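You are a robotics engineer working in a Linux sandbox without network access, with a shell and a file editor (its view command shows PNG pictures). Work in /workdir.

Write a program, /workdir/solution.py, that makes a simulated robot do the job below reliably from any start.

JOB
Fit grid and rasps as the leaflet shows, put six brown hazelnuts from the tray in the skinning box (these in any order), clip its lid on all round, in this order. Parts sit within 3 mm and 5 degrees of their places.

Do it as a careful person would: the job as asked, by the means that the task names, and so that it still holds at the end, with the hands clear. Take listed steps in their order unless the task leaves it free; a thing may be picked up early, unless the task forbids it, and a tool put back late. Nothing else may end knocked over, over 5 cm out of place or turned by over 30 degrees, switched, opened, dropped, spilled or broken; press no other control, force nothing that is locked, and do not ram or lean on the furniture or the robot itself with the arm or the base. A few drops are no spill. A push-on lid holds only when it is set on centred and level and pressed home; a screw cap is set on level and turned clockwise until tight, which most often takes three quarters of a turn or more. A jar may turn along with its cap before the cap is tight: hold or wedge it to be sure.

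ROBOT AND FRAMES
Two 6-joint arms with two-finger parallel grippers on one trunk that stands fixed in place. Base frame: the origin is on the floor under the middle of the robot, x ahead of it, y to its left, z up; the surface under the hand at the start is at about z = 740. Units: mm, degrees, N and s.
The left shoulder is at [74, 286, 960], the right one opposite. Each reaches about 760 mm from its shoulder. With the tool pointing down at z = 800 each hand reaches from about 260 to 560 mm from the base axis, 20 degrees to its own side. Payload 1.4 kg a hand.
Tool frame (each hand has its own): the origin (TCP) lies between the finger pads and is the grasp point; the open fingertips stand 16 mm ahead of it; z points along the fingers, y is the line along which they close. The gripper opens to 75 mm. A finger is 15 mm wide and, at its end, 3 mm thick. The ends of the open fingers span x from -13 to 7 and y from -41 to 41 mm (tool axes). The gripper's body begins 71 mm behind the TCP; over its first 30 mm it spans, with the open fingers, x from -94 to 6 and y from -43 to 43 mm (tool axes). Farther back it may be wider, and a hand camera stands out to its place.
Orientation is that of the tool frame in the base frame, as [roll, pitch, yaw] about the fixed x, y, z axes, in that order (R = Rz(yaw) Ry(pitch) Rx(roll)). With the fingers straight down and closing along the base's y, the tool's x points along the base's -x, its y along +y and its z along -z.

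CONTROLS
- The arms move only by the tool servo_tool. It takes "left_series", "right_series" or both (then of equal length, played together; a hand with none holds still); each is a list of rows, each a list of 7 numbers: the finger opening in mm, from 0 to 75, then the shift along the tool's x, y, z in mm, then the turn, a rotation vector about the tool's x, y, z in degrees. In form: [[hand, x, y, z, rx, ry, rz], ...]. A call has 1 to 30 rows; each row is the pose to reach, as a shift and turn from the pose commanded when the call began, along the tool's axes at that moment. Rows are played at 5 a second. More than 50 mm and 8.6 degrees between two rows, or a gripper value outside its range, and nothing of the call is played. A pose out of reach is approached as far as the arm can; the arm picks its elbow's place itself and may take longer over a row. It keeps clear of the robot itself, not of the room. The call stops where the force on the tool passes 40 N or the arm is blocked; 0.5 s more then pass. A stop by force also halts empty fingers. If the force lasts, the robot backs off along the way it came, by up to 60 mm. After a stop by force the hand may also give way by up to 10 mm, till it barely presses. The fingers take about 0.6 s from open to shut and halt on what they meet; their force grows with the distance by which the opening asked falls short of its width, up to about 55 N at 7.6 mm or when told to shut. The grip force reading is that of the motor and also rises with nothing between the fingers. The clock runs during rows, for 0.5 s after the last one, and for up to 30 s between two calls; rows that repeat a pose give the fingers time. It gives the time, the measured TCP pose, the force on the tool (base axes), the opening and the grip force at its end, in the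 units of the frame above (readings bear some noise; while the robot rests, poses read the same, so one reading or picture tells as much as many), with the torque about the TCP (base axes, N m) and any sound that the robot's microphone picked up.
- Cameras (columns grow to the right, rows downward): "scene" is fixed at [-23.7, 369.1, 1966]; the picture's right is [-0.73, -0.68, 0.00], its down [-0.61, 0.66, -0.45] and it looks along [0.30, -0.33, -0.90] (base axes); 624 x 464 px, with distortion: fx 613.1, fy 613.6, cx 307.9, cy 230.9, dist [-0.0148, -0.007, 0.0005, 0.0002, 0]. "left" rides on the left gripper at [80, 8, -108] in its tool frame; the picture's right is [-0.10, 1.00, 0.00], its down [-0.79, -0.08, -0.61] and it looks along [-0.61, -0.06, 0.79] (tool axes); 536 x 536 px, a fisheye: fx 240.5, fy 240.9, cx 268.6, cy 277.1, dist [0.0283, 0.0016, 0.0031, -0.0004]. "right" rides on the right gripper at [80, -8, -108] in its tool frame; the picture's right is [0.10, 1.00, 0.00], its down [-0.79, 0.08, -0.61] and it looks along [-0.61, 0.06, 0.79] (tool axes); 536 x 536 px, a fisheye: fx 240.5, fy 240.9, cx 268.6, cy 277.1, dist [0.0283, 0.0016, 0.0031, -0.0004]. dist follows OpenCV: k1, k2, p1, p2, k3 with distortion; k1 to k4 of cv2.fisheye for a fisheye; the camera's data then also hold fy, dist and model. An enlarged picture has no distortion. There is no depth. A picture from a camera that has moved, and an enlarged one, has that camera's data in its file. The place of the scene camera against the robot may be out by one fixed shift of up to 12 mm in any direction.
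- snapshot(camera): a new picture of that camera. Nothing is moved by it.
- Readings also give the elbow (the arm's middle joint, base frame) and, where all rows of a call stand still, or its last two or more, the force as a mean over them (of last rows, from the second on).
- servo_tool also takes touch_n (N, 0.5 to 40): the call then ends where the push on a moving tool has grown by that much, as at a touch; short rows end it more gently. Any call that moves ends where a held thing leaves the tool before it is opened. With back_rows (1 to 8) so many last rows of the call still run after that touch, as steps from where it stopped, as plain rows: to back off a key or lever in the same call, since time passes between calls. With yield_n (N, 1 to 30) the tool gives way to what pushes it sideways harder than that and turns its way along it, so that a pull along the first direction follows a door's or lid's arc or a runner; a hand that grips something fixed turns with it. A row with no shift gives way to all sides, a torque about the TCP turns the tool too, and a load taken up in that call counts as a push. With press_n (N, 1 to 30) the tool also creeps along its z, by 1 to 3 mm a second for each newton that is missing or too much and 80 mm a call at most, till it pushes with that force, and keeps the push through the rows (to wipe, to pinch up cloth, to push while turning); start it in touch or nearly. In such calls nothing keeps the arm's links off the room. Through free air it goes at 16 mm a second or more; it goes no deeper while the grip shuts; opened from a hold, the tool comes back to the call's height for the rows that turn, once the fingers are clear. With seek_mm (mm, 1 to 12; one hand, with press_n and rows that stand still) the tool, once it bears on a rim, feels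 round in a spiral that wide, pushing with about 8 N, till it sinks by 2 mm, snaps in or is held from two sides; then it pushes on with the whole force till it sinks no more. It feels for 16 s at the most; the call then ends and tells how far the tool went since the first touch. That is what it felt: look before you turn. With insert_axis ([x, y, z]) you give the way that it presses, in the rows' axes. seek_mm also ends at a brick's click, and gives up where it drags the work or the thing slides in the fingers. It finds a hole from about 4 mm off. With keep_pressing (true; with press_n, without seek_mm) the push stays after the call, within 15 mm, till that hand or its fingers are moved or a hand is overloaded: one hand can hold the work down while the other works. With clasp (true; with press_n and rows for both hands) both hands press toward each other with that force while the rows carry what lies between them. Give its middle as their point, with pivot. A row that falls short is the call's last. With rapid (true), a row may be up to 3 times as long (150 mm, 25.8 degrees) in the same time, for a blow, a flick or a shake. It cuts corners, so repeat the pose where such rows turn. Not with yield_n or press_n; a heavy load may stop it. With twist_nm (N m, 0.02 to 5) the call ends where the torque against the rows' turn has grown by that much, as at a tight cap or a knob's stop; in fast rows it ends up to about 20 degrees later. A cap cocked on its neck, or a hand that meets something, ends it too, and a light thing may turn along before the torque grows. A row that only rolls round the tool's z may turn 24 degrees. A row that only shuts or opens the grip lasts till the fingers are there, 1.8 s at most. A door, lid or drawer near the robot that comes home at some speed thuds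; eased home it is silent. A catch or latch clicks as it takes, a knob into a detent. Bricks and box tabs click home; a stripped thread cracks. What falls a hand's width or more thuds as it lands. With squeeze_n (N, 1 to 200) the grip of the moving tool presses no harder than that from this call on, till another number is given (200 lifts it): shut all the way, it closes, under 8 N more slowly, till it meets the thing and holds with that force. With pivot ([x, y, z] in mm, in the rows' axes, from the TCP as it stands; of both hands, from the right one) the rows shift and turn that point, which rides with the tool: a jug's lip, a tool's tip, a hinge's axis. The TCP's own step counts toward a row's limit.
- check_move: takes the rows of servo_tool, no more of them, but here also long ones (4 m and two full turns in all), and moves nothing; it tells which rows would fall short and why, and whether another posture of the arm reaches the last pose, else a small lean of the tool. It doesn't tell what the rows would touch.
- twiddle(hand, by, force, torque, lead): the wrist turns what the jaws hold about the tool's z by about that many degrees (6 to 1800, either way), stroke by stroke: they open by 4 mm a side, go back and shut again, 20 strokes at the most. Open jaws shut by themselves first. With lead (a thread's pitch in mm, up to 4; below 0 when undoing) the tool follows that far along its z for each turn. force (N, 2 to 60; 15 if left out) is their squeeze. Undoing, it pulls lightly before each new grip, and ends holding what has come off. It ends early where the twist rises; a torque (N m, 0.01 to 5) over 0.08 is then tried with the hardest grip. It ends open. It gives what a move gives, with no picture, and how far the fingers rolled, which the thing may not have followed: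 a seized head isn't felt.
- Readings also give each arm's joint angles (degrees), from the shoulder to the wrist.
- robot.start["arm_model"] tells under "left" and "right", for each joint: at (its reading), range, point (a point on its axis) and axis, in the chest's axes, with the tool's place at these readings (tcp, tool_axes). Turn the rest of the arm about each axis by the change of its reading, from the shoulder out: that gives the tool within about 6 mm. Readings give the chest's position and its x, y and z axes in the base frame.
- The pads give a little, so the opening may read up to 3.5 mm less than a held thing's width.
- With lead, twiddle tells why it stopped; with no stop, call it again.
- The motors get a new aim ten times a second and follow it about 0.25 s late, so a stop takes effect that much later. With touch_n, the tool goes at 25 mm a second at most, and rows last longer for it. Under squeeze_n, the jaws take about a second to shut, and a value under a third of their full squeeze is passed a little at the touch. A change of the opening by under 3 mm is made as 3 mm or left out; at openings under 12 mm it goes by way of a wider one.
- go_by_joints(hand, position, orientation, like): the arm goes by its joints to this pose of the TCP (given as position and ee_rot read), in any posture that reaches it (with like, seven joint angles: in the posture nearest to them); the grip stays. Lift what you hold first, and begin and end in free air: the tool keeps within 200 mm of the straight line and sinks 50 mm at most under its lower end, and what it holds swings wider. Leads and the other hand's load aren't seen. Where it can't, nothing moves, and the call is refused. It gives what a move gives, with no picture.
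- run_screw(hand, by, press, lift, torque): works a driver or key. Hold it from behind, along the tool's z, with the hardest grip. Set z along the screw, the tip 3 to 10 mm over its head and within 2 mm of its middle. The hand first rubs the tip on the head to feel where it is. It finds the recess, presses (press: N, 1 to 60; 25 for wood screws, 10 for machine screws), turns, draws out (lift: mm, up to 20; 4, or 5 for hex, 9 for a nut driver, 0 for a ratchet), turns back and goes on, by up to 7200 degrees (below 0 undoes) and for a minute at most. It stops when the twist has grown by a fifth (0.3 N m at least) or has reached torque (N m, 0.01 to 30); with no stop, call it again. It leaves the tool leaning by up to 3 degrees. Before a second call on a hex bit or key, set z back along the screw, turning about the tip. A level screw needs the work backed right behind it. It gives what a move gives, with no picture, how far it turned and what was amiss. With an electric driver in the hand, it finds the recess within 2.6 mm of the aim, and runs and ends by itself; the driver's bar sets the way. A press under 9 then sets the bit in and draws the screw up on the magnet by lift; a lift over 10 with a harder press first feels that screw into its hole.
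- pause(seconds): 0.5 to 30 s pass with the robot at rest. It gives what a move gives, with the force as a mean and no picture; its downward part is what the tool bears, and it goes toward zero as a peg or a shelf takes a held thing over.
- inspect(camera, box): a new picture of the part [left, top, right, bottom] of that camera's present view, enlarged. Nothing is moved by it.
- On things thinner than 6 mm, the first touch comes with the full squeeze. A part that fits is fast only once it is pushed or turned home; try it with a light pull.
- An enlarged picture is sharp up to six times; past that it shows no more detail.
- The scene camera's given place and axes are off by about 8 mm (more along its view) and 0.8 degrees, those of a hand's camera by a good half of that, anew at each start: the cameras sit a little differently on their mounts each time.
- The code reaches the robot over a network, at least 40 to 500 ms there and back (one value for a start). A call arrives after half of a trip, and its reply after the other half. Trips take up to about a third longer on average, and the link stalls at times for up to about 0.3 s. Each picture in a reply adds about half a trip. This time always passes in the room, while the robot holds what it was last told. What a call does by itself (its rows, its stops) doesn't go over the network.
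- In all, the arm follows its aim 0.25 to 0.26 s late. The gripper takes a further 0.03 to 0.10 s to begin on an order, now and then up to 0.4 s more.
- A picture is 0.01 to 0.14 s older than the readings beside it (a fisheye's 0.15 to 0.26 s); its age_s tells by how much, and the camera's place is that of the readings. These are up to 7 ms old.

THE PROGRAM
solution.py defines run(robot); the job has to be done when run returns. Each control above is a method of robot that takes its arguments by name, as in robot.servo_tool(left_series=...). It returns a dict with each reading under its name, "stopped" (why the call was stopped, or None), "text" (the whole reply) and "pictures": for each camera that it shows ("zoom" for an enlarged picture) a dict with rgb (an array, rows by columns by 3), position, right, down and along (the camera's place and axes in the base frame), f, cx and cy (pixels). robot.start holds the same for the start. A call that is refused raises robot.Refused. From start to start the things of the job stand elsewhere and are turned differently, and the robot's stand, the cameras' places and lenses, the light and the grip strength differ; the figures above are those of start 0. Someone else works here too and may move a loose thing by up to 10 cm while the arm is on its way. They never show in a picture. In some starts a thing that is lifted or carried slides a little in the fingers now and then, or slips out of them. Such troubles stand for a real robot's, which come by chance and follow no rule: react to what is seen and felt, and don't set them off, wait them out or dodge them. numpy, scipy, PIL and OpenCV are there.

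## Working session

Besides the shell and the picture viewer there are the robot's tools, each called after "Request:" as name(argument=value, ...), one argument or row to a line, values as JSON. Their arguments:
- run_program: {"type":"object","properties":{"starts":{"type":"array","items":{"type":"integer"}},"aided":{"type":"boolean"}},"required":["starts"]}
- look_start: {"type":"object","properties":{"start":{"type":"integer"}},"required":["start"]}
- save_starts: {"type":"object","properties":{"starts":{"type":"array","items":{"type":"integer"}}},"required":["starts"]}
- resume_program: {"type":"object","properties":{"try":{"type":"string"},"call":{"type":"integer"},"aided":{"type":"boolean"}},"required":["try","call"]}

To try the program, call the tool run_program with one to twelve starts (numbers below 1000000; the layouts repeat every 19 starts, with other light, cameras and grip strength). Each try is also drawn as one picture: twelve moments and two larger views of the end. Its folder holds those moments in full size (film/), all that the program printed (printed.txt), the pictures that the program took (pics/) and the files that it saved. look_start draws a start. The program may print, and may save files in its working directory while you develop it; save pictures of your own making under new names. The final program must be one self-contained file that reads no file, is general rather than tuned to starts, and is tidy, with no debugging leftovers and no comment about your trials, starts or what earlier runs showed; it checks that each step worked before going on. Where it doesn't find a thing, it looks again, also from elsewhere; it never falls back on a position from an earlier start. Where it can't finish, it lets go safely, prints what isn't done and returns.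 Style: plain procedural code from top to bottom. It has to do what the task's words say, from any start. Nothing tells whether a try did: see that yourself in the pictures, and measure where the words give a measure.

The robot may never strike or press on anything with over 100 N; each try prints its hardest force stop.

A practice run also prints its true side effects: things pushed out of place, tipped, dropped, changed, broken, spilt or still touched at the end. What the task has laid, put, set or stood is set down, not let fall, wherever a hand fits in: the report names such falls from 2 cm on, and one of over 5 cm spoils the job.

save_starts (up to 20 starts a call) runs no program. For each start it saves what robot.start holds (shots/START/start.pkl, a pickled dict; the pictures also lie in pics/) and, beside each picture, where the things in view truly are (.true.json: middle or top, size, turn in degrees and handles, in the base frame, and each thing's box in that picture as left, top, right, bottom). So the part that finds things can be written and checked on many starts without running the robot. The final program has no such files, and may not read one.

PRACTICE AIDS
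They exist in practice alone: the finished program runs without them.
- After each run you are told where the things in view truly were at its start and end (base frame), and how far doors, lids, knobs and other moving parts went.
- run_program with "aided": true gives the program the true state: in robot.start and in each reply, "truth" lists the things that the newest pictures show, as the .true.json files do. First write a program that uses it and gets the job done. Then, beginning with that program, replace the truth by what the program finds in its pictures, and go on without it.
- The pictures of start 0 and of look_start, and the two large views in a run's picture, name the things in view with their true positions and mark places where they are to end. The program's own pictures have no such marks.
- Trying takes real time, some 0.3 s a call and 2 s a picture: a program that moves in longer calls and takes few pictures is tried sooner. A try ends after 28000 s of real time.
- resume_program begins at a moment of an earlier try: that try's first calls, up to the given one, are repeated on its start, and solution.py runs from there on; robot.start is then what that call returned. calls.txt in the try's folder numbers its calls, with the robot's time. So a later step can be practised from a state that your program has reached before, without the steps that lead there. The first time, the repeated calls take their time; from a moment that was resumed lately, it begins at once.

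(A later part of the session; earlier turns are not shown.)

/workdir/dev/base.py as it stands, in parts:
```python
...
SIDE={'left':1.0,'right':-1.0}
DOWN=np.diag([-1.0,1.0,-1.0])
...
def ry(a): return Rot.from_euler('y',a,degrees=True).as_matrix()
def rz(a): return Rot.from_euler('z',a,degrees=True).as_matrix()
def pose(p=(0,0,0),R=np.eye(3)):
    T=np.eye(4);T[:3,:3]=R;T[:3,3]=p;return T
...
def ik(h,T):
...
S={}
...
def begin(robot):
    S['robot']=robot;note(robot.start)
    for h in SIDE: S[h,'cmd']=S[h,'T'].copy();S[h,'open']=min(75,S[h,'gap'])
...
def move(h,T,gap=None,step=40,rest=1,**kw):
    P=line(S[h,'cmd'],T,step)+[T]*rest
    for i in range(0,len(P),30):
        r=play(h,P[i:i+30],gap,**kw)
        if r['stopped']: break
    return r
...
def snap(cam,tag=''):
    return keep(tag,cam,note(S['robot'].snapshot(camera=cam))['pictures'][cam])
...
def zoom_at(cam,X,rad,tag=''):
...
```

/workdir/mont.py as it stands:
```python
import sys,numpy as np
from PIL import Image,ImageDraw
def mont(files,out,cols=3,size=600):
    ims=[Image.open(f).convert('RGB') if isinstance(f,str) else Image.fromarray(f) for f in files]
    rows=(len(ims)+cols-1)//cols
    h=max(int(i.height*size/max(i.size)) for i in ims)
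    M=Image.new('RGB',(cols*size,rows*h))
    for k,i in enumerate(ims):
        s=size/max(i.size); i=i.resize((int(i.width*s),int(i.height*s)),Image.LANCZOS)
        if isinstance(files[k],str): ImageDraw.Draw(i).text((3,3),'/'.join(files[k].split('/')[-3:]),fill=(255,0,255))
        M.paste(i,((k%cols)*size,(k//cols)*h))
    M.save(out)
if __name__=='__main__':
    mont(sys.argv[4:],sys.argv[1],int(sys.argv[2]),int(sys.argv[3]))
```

```bash
cd /workdir; head -45 runs/003_start12/printed.txt; python3 mont.py v/a.png 4 480 runs/003_start12/pics/00[1-9]_zoom*.png runs/003_start12/pics/01[014]_zoom*.png;  python3 mont.py v/b.png 2 700 runs/003_start12/pics/01[2356]*.png
```

```text
[[ 0.   -0.    0.   -0.05]
 [-0.   -0.    0.   -0.05]
 [-0.    0.    0.   -0.25]
 [ 0.    0.    0.    0.  ]] [ 0.01  0.04 -0.1   0.09 -0.01 -0.01]
0 pos err [-1.1  0.1 -2.6] q err [-0.02 -0.26  1.05 -0.89  0.2   0.02] q [ 7.4 27.  90.  62.9  0.2 -7.4] F [-2.4  1.1 -0.8]
30 pos err [-0.2 -0.9 -2.5] q err [-0.18  0.15  0.39 -0.44 -0.   -0.02] q [10.6 26.9 90.1 63.1 -0.  19.2] F [3.  0.3 0. ]
60 pos err [-0.2 -1.2 -1.6] q err [-0.18  0.41 -0.2   0.19 -0.1  -0.02] q [13.5 24.5 93.4 62.5 -0.1 46.3] F [-1.2 -0.2 -1.1]
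90 pos err [ 0.3 -0.9 -1.9] q err [-0.25  0.51 -0.29  0.19  0.1  -0.05] q [15.2 20.4 99.2 60.8  0.1 74.5] F [-3.2 -0.8 -1.3]
120 pos err [-0.1  0.7 -1. ] q err [ 0.01  0.45 -0.29  0.15  0.2  -0.11] q [ 15.5  15.6 105.5  59.2   0.2 104.4] F [ 0.7  0.3 -0.4]
60 pos err [-0.9  0.7  0.9] q err [ 0.22 -0.39  0.3  -0.11 -0.2  -0.02] q [13.9 23.7 93.9 62.2 -0.2 46.3] F [-5.5 -0.7 -1.9]
-30 pos err [ 0.   0.1 -1.7] q err [ 0.06  0.3  -0.05 -0.05 -0.1   0.34] q [  4.3  25.8  91.5  62.9  -0.1 -33.9] F [2.2 0.4 0.9]
-60 pos err [ 0.3  1.1 -1.3] q err [ 0.12  0.52 -0.44  0.22  0.1   0.08] q [  2.   22.4  96.3  61.6   0.1 -61.8] F [-4.  -0.2 -1.6]
-90 pos err [-0.3  0.3 -0.2] q err [ 0.09  0.06 -0.06  0.11 -0.1   0.21] q [  1.1  17.3 103.   59.8  -0.1 -90.8] F [-2.2  0.8 -1.3]
0 pos err [-0.1  0.2  0.8] q err [ 0.08 -0.26  0.15 -0.09 -0.1  -0.18] q [ 7.5 27.  89.1 63.7 -0.1 -7.6] F [-2.3 -0.6 -0.7]
(0, 1) pos err [-0.4 -0.4  0.6] q err [ 0.   -0.28  0.28 -0.2  -0.1  -0.1 ] q [ 7.4 27.2 88.9 63.7 -0.1 -7.5] F [-4.8 -0.5 -2.7]
(0, 1) pos err [-0.4 -0.2  1.5] q err [ 0.02 -0.4   0.2  -0.01 -0.1  -0.12] q [ 7.4 27.3 88.5 64.  -0.1 -7.5] F [-1.4  0.  -0.9]
(0, 1) pos err [-0.8 -0.1  1.1] q err [ 0.04 -0.42  0.43 -0.12 -0.1  -0.14] q [ 7.4 27.5 88.4 64.  -0.1 -7.5] F [-3.1 -0.6 -0.7]
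(0, 1) pos err [-0.4  0.3  0.5] q err [ 0.06 -0.34  0.36 -0.23 -0.1  -0.16] q [ 7.4 27.8 88.  64.  -0.1 -7.5] F [-2.4  0.   0.2]
(0, 1) pos err [-0.5  0.2  0.2] q err [ 0.08 -0.36  0.39 -0.34 -0.1  -0.18] q [ 7.4 28.  87.7 64.  -0.1 -7.5] F [-1.2 -1.1  0.3]
(0, 1) pos err [-0.7  0.4  0.8] q err [ 0.09 -0.38  0.32 -0.25 -0.1  -0.19] q [ 7.4 28.2 87.3 64.2 -0.1 -7.5] F [-2.  -0.4 -1. ]
(0, -1) pos err [-0.2  0.5  0.5] q err [ 0.08 -0.16  0.19 -0.14 -0.1  -0.18] q [ 7.4 28.2 87.5 64.2 -0.1 -7.5] F [2.1 0.7 1. ]
(0, -1) pos err [0.9 0.9 0.1] q err [ 0.16  0.06 -0.14 -0.03 -0.1  -0.16] q [ 7.5 28.2 87.5 64.2 -0.1 -7.5] F [ 0.2 -0.6  0.3]
(0, -1) pos err [ 0.6  0.6 -0.6] q err [ 0.14  0.28 -0.27  0.08 -0.1  -0.14] q [ 7.5 28.2 87.7 64.2 -0.1 -7.5] F [0.6 0.5 0.9]
(0, -1) pos err [ 1.6  0.6 -0.6] q err [ 0.12  0.5  -0.6   0.19 -0.1  -0.12] q [ 7.5 28.2 87.7 64.2 -0.1 -7.5] F [ 1.3  0.2 -0.5]
(0, -1) pos err [ 0.1  0.2 -1.9] q err [ 0.1   0.42 -0.22  0.1  -0.1  -0.1 ] q [ 7.5 27.9 88.4 64.  -0.1 -7.5] F [ 5.7 -0.2  1.1]
(0, -1) pos err [ 0.6  0.  -1.5] q err [ 0.08  0.54 -0.45  0.21 -0.1  -0.08] q [ 7.5 27.8 88.5 64.  -0.1 -7.5] F [ 2.4 -0.5 -0.2]
(0, -1) pos err [-0.1 -0.1 -1.8] q err [ 0.06  0.35 -0.07  0.12 -0.1   0.04] q [ 7.5 27.4 89.2 63.8 -0.1 -7.4] F [ 2.9  0.4 -0.5]
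(0, -1) pos err [ 0.2 -0.6 -1.6] q err [-0.06  0.27 -0.09  0.02 -0.1   0.06] q [ 7.4 27.1 89.5 63.6 -0.1 -7.4] F [7.7 1.7 0. ]
(0, -1) pos err [-0.6 -0.5 -2. ] q err [ 0.02  0.19  0.19 -0.07 -0.1   0.08] q [ 7.5 26.8 90.1 63.4 -0.1 -7.4] F [ 2.9  0.6 -0.6]
(0, -1) pos err [-0.4 -0.2 -1.3] q err [ 0.1   0.2  -0.03  0.03 -0.1  -0.  ] q [ 7.6 26.6 90.2 63.4 -0.1 -7.5] F [1.8 0.9 0.7]
(1, 1) pos err [-0.5 -0.8 -1.5] q err [-0.04  0.17  0.01  0.01 -0.1   0.14] q [ 7.6 26.6 90.2 63.4 -0.1 -7.5] F [ 0.1 -0.1 -0.1]
(1, 1) pos err [-0.7 -0.6 -1.2] q err [ 0.01  0.15  0.05  0.   -0.1   0.19] q [ 7.8 26.6 90.2 63.4 -0.1 -7.6] F [-1.5  0.1 -1.2]
(1, 1) pos err [ 0.2  0.2 -0.4] q err [ 0.16  0.22 -0.1   0.09 -0.1   0.14] q [ 8.1 26.7 90.  63.5 -0.1 -7.8] F [-6.8 -0.2 -0.9]
(1, 1) pos err [ 0.5 -0.2 -0.4] q err [ 0.01  0.09 -0.16 -0.03 -0.1   0.19] q [ 8.1 26.6 89.9 63.4 -0.1 -7.9] F [ 2.7 -0.5  0.1]
(1, 1) pos err [ 0.1 -0.3 -0.1] q err [ 0.06  0.05 -0.11  0.06 -0.1   0.24] q [ 8.3 26.6 89.9 63.5 -0.1 -8. ] F [ 0.2  0.1 -0.1]
(1, 1) pos err [ 0.1 -0.6 -0.1] q err [ 0.02  0.02 -0.07  0.04 -0.1   0.18] q [ 8.4 26.6 89.9 63.5 -0.1 -8.2] F [ 0.9  0.  -0.3]
(1, -1) pos err [ 0.2 -0.4 -0.1] q err [-0.04  0.05 -0.01 -0.04 -0.    0.04] q [ 8.2 26.6 90.  63.4 -0.  -8.2] F [6.5 1.4 1.1]
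(1, -1) pos err [ 0.   0.7 -0.3] q err [ 0.11  0.09 -0.06  0.07 -0.1  -0.11] q [ 8.2 26.6 90.  63.5 -0.1 -8.2] F [-1.4  0.6  0.1]
(1, -1) pos err [ 0.2  0.9 -0.3] q err [ 0.16  0.22 -0.1   0.09 -0.1  -0.16] q [ 8.1 26.7 90.  63.5 -0.1 -8.1] F [-1.2  0.1 -0.1]
(1, -1) pos err [ 0.3  1.  -0.4] q err [ 0.21  0.15 -0.15  0.1  -0.1  -0.21] q [ 8.  26.6 90.  63.5 -0.1 -8. ] F [-1.8 -0.5 -0.4]
(1, -1) pos err [ 0.2  0.7 -0.7] q err [ 0.16  0.17 -0.09  0.01 -0.1  -0.16] q [ 7.8 26.6 90.1 63.4 -0.1 -7.8] F [2.2 1.4 0.1]
(1, -1) pos err [-0.1  0.3 -1. ] q err [ 0.1   0.2  -0.03  0.03 -0.1  -0.1 ] q [ 7.6 26.6 90.2 63.4 -0.1 -7.6] F [1.9 0.5 0.8]
(1, -1) pos err [-0.1  1.4 -1. ] q err [ 0.25  0.23 -0.07  0.04 -0.1  -0.25] q [ 7.6 26.6 90.2 63.4 -0.1 -7.6] F [1.2 0.9 0. ]
(1, -1) pos err [ 0.   0.9 -1.1] q err [ 0.2   0.26 -0.11  0.06 -0.1  -0.2 ] q [ 7.4 26.6 90.2 63.4 -0.1 -7.4] F [1.3 1.  0.3]
(1, -1) pos err [ 0.1  0.7 -1.2] q err [ 0.15  0.29 -0.05  0.07 -0.1  -0.15] q [ 7.2 26.6 90.3 63.4 -0.1 -7.2] F [2.1 1.4 1.2]Traceback (most recent call last):
  File "/workdir/mont.py", line 14, in <module>
    mont(sys.argv[4:],sys.argv[1],int(sys.argv[2]),int(sys.argv[3]))
    ~~~~^^^^^^^^^^^^^^^^^^^^^^^^^^^^^^^^^^^^^^^^^^^^^^^^^^^^^^^^^^^^
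  File "/workdir/mont.py", line 4, in mont
    ims=[Image.open(f).convert('RGB') if isinstance(f,str) else Image.fromarray(f) for f in files]
         ~~~~~~~~~~^^^
    fp = builtins.open(filename, "rb")
FileNotFoundError: [Errno 2] No such file or directory: 'runs/003_start12/pics/01[2356]*.png'
```

View /workdir/v/a.png

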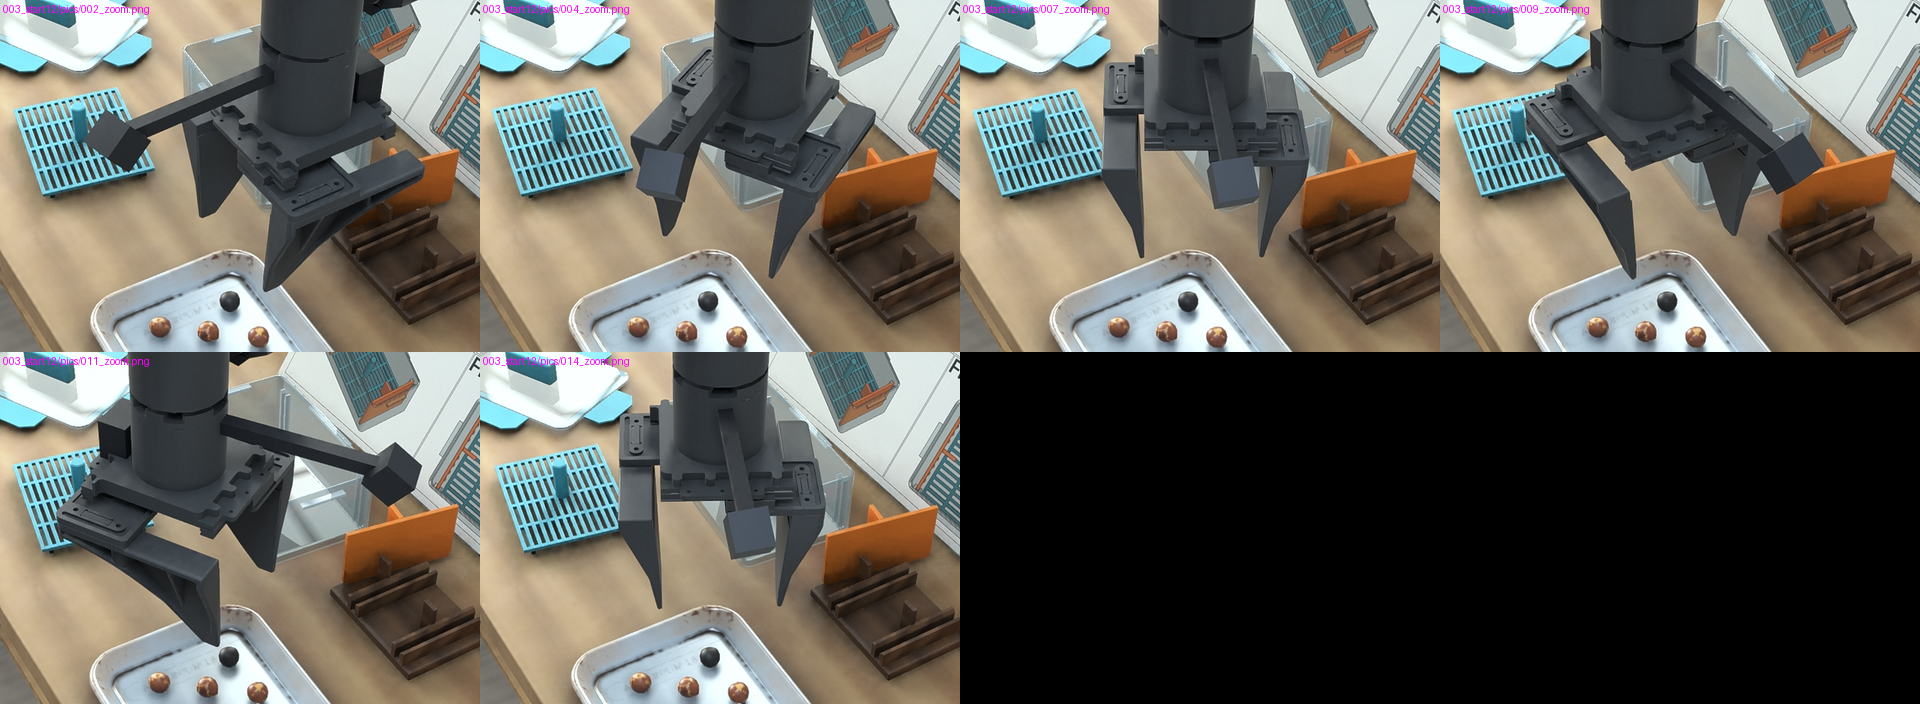

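View /workdir/v/b.png

```text
The path /workdir/v/b.png does not exist. Please provide a valid path.
```

```bash
cd /workdir; ls runs/003_start12 runs/003_start12/pics/*.png | tr '\n' ' '; f=$(ls runs/003_start12/pics/*.png | tail -10); python3 mont.py v/b.png 4 480 $(echo "$f" | sed -n '1,2p;5,10p')
```

```text
runs/003_start12/pics/000_left.png runs/003_start12/pics/000_right.png runs/003_start12/pics/000_scene.png runs/003_start12/pics/002_zoom.png runs/003_start12/pics/004_zoom.png runs/003_start12/pics/007_zoom.png runs/003_start12/pics/009_zoom.png runs/003_start12/pics/011_zoom.png runs/003_start12/pics/014_zoom.png runs/003_start12/pics/017_zoom.png runs/003_start12/pics/019_zoom.png runs/003_start12/pics/022_zoom.png runs/003_start12/pics/024_zoom.png runs/003_start12/pics/085_zoom.png runs/003_start12/pics/086_right.png runs/003_start12/pics/087_zoom.png runs/003_start12/pics/089_zoom.png runs/003_start12/pics/090_right.png runs/003_start12/pics/091_zoom.png  runs/003_start12: calls.txt film film.png log001.pkl log002.pkl log003.pkl log004.pkl log005.pkl log006.pkl log007.pkl log008.pkl log009.pkl log010.pkl log011.pkl log012.pkl log013.pkl log014.pkl log015.pkl log016.pkl pics printed.txt solution.py 
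```

View /workdir/v/b.png

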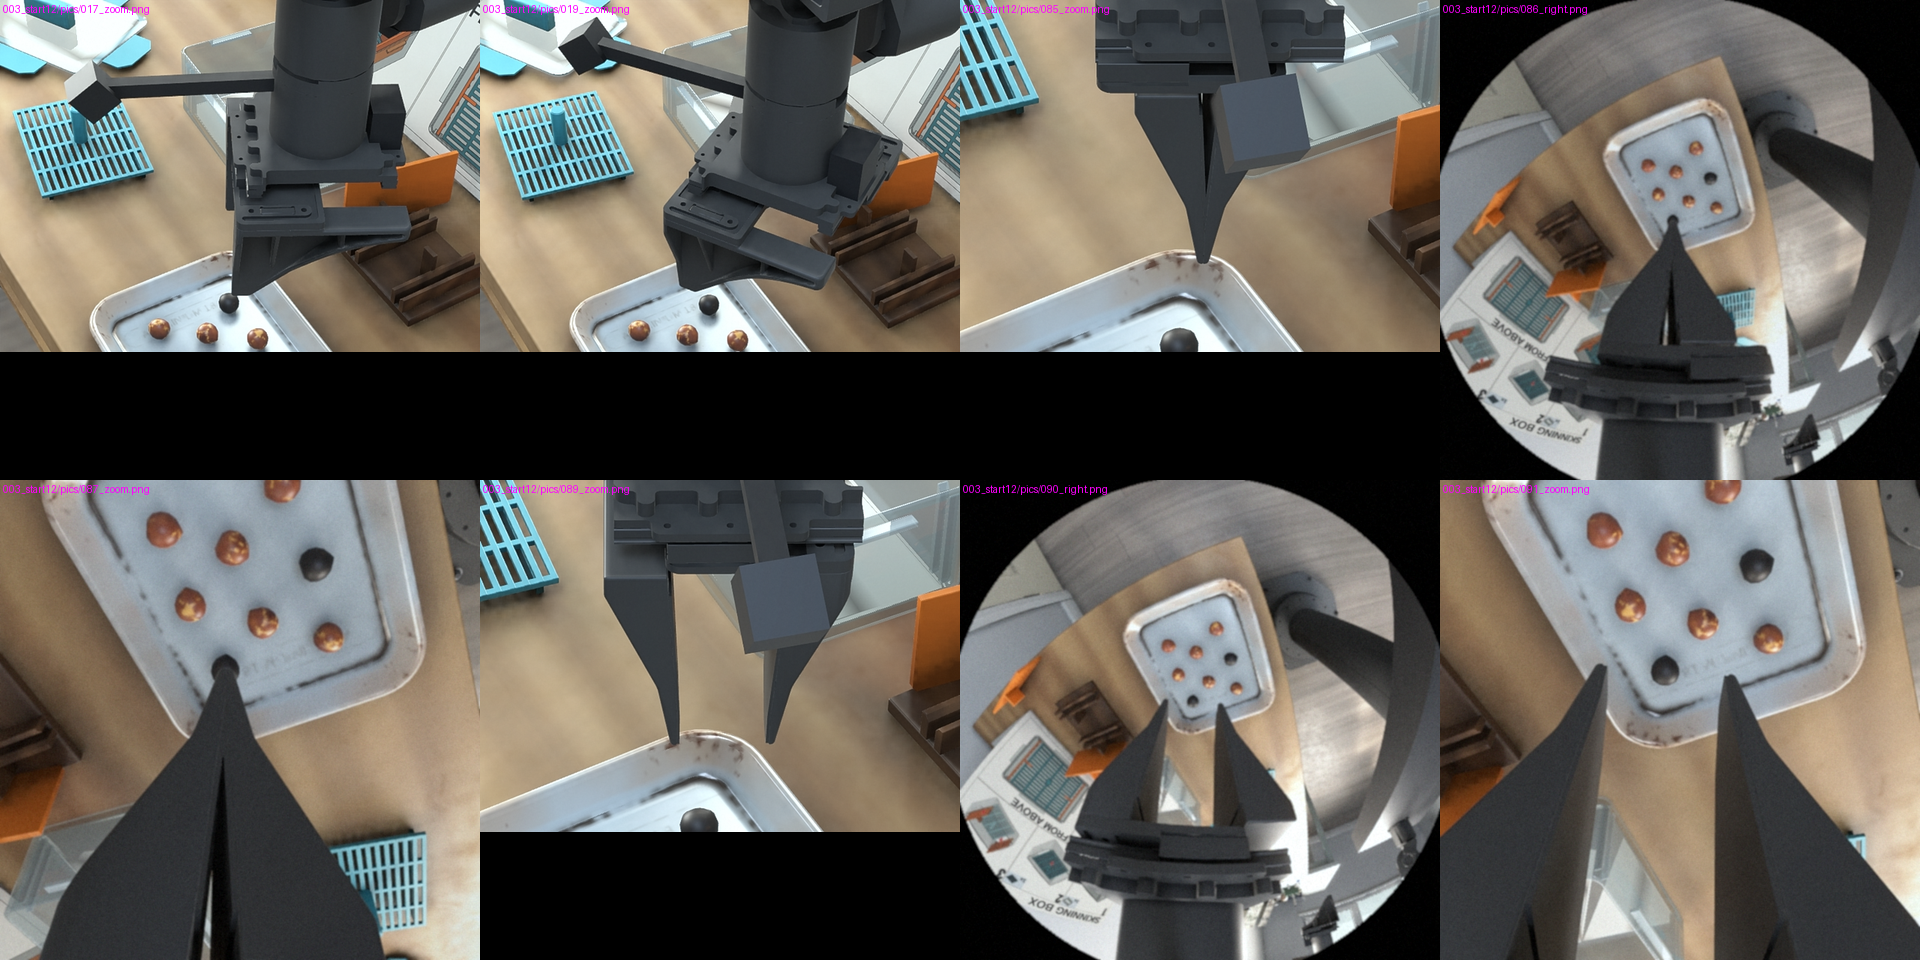

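```bash
cd /workdir; cat > dev/e2.py <<'E'
LIM=np.array([[-140,140],[-85,115],[15,172],[-85,85],[-85,85],[-115,115]])
def ok(h,T):
    q=ik(h,T)
    return q is not None and np.all(q>LIM[:,0]) and np.all(q<LIM[:,1])
def viewpose(h,X,d,q7,tilt0=0):
    az=np.degrees(np.arctan2(X[1]-300*SIDE[h],X[0]-60))
    for tilt in range(tilt0,50,5):
        R=rz(az)@ry(-tilt)@rz(q7)@DOWN
        T=pose(np.array(X)-R@(np.array([80,0,-108])+d*np.array([-np.sin(.2),0,np.cos(.2)])),R)
        T[2,3]=max(T[2,3],860)
        if ok(h,T): return T
def run(robot):
    begin(robot)
    tr={}
    for t in S['truth']: tr.setdefault(t['name'],[]).append(t)
    park={h:pose([260,420*SIDE[h],980],rz(30*SIDE[h])@DOWN) for h in SIDE}
    for h in ['right','left']: move(h,park[h])
    for n,r in [('skinning box',85),('grid',65),('skinning box lid',95),('rasp plate',55)]:
        for t in tr[n]: zoom_at('scene',t['centre'],r,n)
    for h,names in [('left',['skinning box lid','grid','skinning box']),('right',['rasp plate','skinning box','grid','tray'])]:
        for n in names:
            for t in tr[n]:
                for q7,tilt in ([(0,0),(50,20),(-50,20)] if n!='tray' else [(0,0)]):
                    T=viewpose(h,t['centre'],230,q7,tilt)
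                    if T is None: print('no view',n);continue
                    move(h,T,rest=2)
                    if q7==0: snap(h,n)
                    zoom_at(h,t['centre'],max(t['size'])*.7,n)
        move(h,park[h])
E
cat dev/base.py dev/e2.py > solution.py
```

```text
(no output)
```

Request:
run_program(
  starts=[9,5,3],
  aided=true,
)

```text
start 9: the program ran to its end; ended at 103 s after 61 calls; force stops 0; side effects: none; picture: runs/004_start9/film.png
truly, at the start (base frame, mm): skinning box middle [506.0, -85.0, 775.0], turned -79.0 degrees; grid middle [343.0, -80.0, 764.0], turned -86.0 degrees; rasp plate middle [515.0, -249.0, 776.0], turned -86.0 degrees; rasp plate middle [520.0, -309.0, 776.0], turned -86.0 degrees; brown hazelnut middle [384.0, -346.0, 749.0], turned 149.0 degrees; skinning box inside top [506.0, -85.0, 755.0], turned -79.0 degrees; brown hazelnut middle [390.0, -309.0, 749.0], turned -103.0 degrees; brown hazelnut middle [361.0, -285.0, 749.0], turned -65.0 degrees; brown hazelnut middle [358.0, -325.0, 749.0], turned 125.0 degrees; brown hazelnut middle [328.0, -343.0, 749.0], turned 14.0 degrees; brown hazelnut middle [331.0, -260.0, 749.0], turned 122.0 degrees; skinning box lid middle [409.0, 149.0, 757.0], turned 71.0 degrees; skinning box left clip middle [375.0, 51.0, 746.0], turned to 0.0 degrees (shut 0.0, open 90.0); burnt hazelnut middle [324.0, -302.0, 749.0], turned 176.0 degrees; skinning box back clip middle [340.0, 173.0, 746.0], turned to 0.0 degrees (shut 0.0, open 90.0); tray middle [356.0, -306.0, 748.0], turned -92.0 degrees
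truly, at the end (base frame, mm): skinning box middle [506.0, -85.0, 775.0], turned -79.0 degrees; grid middle [343.0, -80.0, 764.0], turned -86.0 degrees; rasp plate middle [515.0, -249.0, 776.0], turned -86.0 degrees; rasp plate middle [520.0, -309.0, 776.0], turned -86.0 degrees; brown hazelnut middle [384.0, -346.0, 749.0], turned 149.0 degrees; skinning box inside top [506.0, -85.0, 755.0], turned -79.0 degrees; brown hazelnut middle [390.0, -309.0, 749.0], turned -103.0 degrees; brown hazelnut middle [361.0, -285.0, 749.0], turned -65.0 degrees; brown hazelnut middle [358.0, -325.0, 749.0], turned 125.0 degrees; brown hazelnut middle [328.0, -343.0, 749.0], turned 14.0 degrees; brown hazelnut middle [331.0, -260.0, 749.0], turned 122.0 degrees; skinning box lid middle [409.0, 149.0, 757.0], turned 71.0 degrees; burnt hazelnut middle [324.0, -302.0, 749.0], turned 176.0 degrees; tray middle [356.0, -306.0, 748.0], turned -92.0 degrees; burnt hazelnut middle [390.0, -267.0, 749.0], turned -118.0 degrees; skinning box right clip middle [443.0, 246.0, 746.0], turned to 0.0 degrees (shut 0.0, open 90.0)
truly, parts that move: skinning box left clip turns from 0 (shut) to 90 (open) degrees: 0 at the start, 0 to 0 on the way, 0 at the end; skinning box back clip turns from 0 (shut) to 90 (open) degrees: 0 at the start, 0 to 0 on the way, 0 at the end; skinning box right clip turns from 0 (shut) to 90 (open) degrees: 0 at the start, 0 to 0 on the way, 0 at the end; skinning box front clip turns from 0 (shut) to 90 (open) degrees: 0 at the start, 0 to 0 on the way, 0 at the end

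start 5: the program ran to its end; ended at 79 s after 61 calls; force stops 0; side effects: none; picture: runs/004_start5/film.png
truly, at the start (base frame, mm): skinning box middle [609.0, -21.0, 775.0], turned -94.0 degrees; grid middle [442.0, 63.0, 764.0], turned -143.0 degrees; rasp plate middle [649.0, -188.0, 768.0], turned 93.0 degrees; rasp plate middle [650.0, -285.0, 776.0], turned -86.0 degrees; brown hazelnut middle [433.0, -265.0, 749.0], turned -141.0 degrees; skinning box inside top [609.0, -21.0, 755.0], turned -94.0 degrees; brown hazelnut middle [454.0, -232.0, 749.0], turned 32.0 degrees; brown hazelnut middle [474.0, -200.0, 749.0], turned -5.0 degrees; brown hazelnut middle [515.0, -258.0, 749.0], turned 111.0 degrees; brown hazelnut middle [511.0, -201.0, 749.0], turned -114.0 degrees; brown hazelnut middle [493.0, -230.0, 749.0], turned -138.0 degrees; skinning box lid middle [525.0, 284.0, 757.0], turned -156.0 degrees; burnt hazelnut middle [432.0, -206.0, 749.0], turned -21.0 degrees; burnt hazelnut middle [475.0, -267.0, 749.0], turned -86.0 degrees; tray middle [475.0, -234.0, 748.0], turned 5.0 degrees; skinning box front clip middle [495.0, 351.0, 746.0], turned to 0.0 degrees (shut 0.0, open 90.0)
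truly, at the end (base frame, mm): skinning box middle [609.0, -21.0, 775.0], turned -94.0 degrees; grid middle [442.0, 63.0, 764.0], turned -143.0 degrees; rasp plate middle [649.0, -188.0, 768.0], turned 93.0 degrees; rasp plate middle [650.0, -285.0, 776.0], turned -86.0 degrees; brown hazelnut middle [433.0, -265.0, 749.0], turned -141.0 degrees; skinning box inside top [609.0, -21.0, 755.0], turned -94.0 degrees; brown hazelnut middle [454.0, -232.0, 749.0], turned 32.0 degrees; brown hazelnut middle [474.0, -200.0, 749.0], turned -5.0 degrees; brown hazelnut middle [515.0, -258.0, 749.0], turned 111.0 degrees; brown hazelnut middle [511.0, -201.0, 749.0], turned -114.0 degrees; brown hazelnut middle [493.0, -230.0, 749.0], turned -138.0 degrees; skinning box lid middle [525.0, 284.0, 757.0], turned -156.0 degrees; burnt hazelnut middle [475.0, -267.0, 749.0], turned -86.0 degrees; burnt hazelnut middle [432.0, -206.0, 749.0], turned -21.0 degrees; tray middle [475.0, -234.0, 748.0], turned 5.0 degrees; skinning box right clip middle [431.0, 242.0, 746.0], turned to 0.0 degrees (shut 0.0, open 90.0)
truly, parts that move: skinning box front clip turns from 0 (shut) to 90 (open) degrees: 0 at the start, 0 to 0 on the way, 0 at the end; skinning box right clip turns from 0 (shut) to 90 (open) degrees: 0 at the start, 0 to 0 on the way, 0 at the end; skinning box back clip turns from 0 (shut) to 90 (open) degrees: 0 at the start, 0 to 0 on the way, 0 at the end; skinning box left clip turns from 0 (shut) to 90 (open) degrees: 0 at the start, 0 to 0 on the way, 0 at the end

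start 3: the program ran to its end; ended at 80 s after 61 calls; force stops 0; side effects: none; picture: runs/004_start3/film.png
truly, at the start (base frame, mm): skinning box middle [578.0, -32.0, 775.0], turned -82.0 degrees; grid middle [415.0, 7.0, 764.0], turned 3.0 degrees; rasp plate middle [643.0, -199.0, 768.0], turned 2.0 degrees; rasp plate middle [622.0, -336.0, 749.0], turned 119.0 degrees; brown hazelnut middle [428.0, -211.0, 749.0], turned -44.0 degrees; skinning box inside top [578.0, -32.0, 755.0], turned -82.0 degrees; brown hazelnut middle [358.0, -178.0, 749.0], turned 92.0 degrees; brown hazelnut middle [385.0, -155.0, 749.0], turned -41.0 degrees; brown hazelnut middle [411.0, -130.0, 749.0], turned -152.0 degrees; brown hazelnut middle [355.0, -141.0, 749.0], turned -17.0 degrees; brown hazelnut middle [393.0, -194.0, 749.0], turned 129.0 degrees; skinning box lid middle [528.0, 199.0, 757.0], turned -119.0 degrees; burnt hazelnut middle [369.0, -219.0, 749.0], turned 76.0 degrees; tray middle [392.0, -173.0, 748.0], turned 103.0 degrees; burnt hazelnut middle [424.0, -169.0, 749.0], turned 11.0 degrees; skinning box right clip middle [479.0, 108.0, 746.0], turned to 0.0 degrees (shut 0.0, open 90.0)
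truly, at the end (base frame, mm): skinning box middle [578.0, -32.0, 775.0], turned -82.0 degrees; grid middle [415.0, 7.0, 764.0], turned 3.0 degrees; rasp plate middle [643.0, -199.0, 768.0], turned 2.0 degrees; rasp plate middle [622.0, -336.0, 749.0], turned 119.0 degrees; brown hazelnut middle [428.0, -211.0, 749.0], turned -44.0 degrees; skinning box inside top [578.0, -32.0, 755.0], turned -82.0 degrees; brown hazelnut middle [358.0, -178.0, 749.0], turned 92.0 degrees; brown hazelnut middle [385.0, -155.0, 749.0], turned -41.0 degrees; brown hazelnut middle [411.0, -130.0, 749.0], turned -152.0 degrees; brown hazelnut middle [355.0, -141.0, 749.0], turned -17.0 degrees; brown hazelnut middle [393.0, -194.0, 749.0], turned 129.0 degrees; skinning box lid middle [528.0, 199.0, 757.0], turned -119.0 degrees; burnt hazelnut middle [369.0, -219.0, 749.0], turned 76.0 degrees; skinning box front clip middle [464.0, 234.0, 746.0], turned to 0.0 degrees (shut 0.0, open 90.0); tray middle [392.0, -173.0, 748.0], turned 103.0 degrees; burnt hazelnut middle [424.0, -169.0, 749.0], turned 11.0 degrees
truly, parts that move: skinning box right clip turns from 0 (shut) to 90 (open) degrees: 0 at the start, 0 to 0 on the way, 0 at the end; skinning box front clip turns from 0 (shut) to 90 (open) degrees: 0 at the start, 0 to 0 on the way, 0 at the end; skinning box back clip turns from 0 (shut) to 90 (open) degrees: 0 at the start, 0 to 0 on the way, 0 at the end; skinning box left clip turns from 0 (shut) to 90 (open) degrees: 0 at the start, 0 to 0 on the way, 0 at the end
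```

```bash
cd /workdir; ls runs
```

```text
002_start12
003_start12
004_start3
004_start5
004_start9
```

```bash
cd /workdir; cat > dev/util.py <<'E'
import pickle,glob,sys,numpy as np,cv2
sys.path.insert(0,'/workdir')
from mont import mont
def logs(run): return [dict(pickle.load(open(f,'rb')),i=int(f[-7:-4]),run=run) for f in sorted(glob.glob(f'/workdir/runs/{run}/log*.pkl'))]
def lab(im,s):
    im=np.ascontiguousarray(im).copy();cv2.putText(im,str(s),(4,18),0,0.6,(255,0,255),2);return im
E
cd dev; python3 -c "
from util import *
L=logs('004_start9')+logs('004_start5')+logs('004_start3')
for n,o in [('skinning box','a'),('rasp plate','b'),('skinning box lid','c'),('grid','d')]:
    Z=[l for l in L if l['tag']==n and l['box']]
    Z=[l for l in Z if l['cam']=='scene']+[l for l in Z if l['cam']!='scene']
    if o=='b': Z=Z[:6]+Z[-6:]
    mont([lab(l['pic']['rgb'],(l['run'],l['i'])) for l in Z[:(12 if o in 'ab' else 8)]],f'../v/{o}.png',4,490)
"
```

```text
(no output)
```

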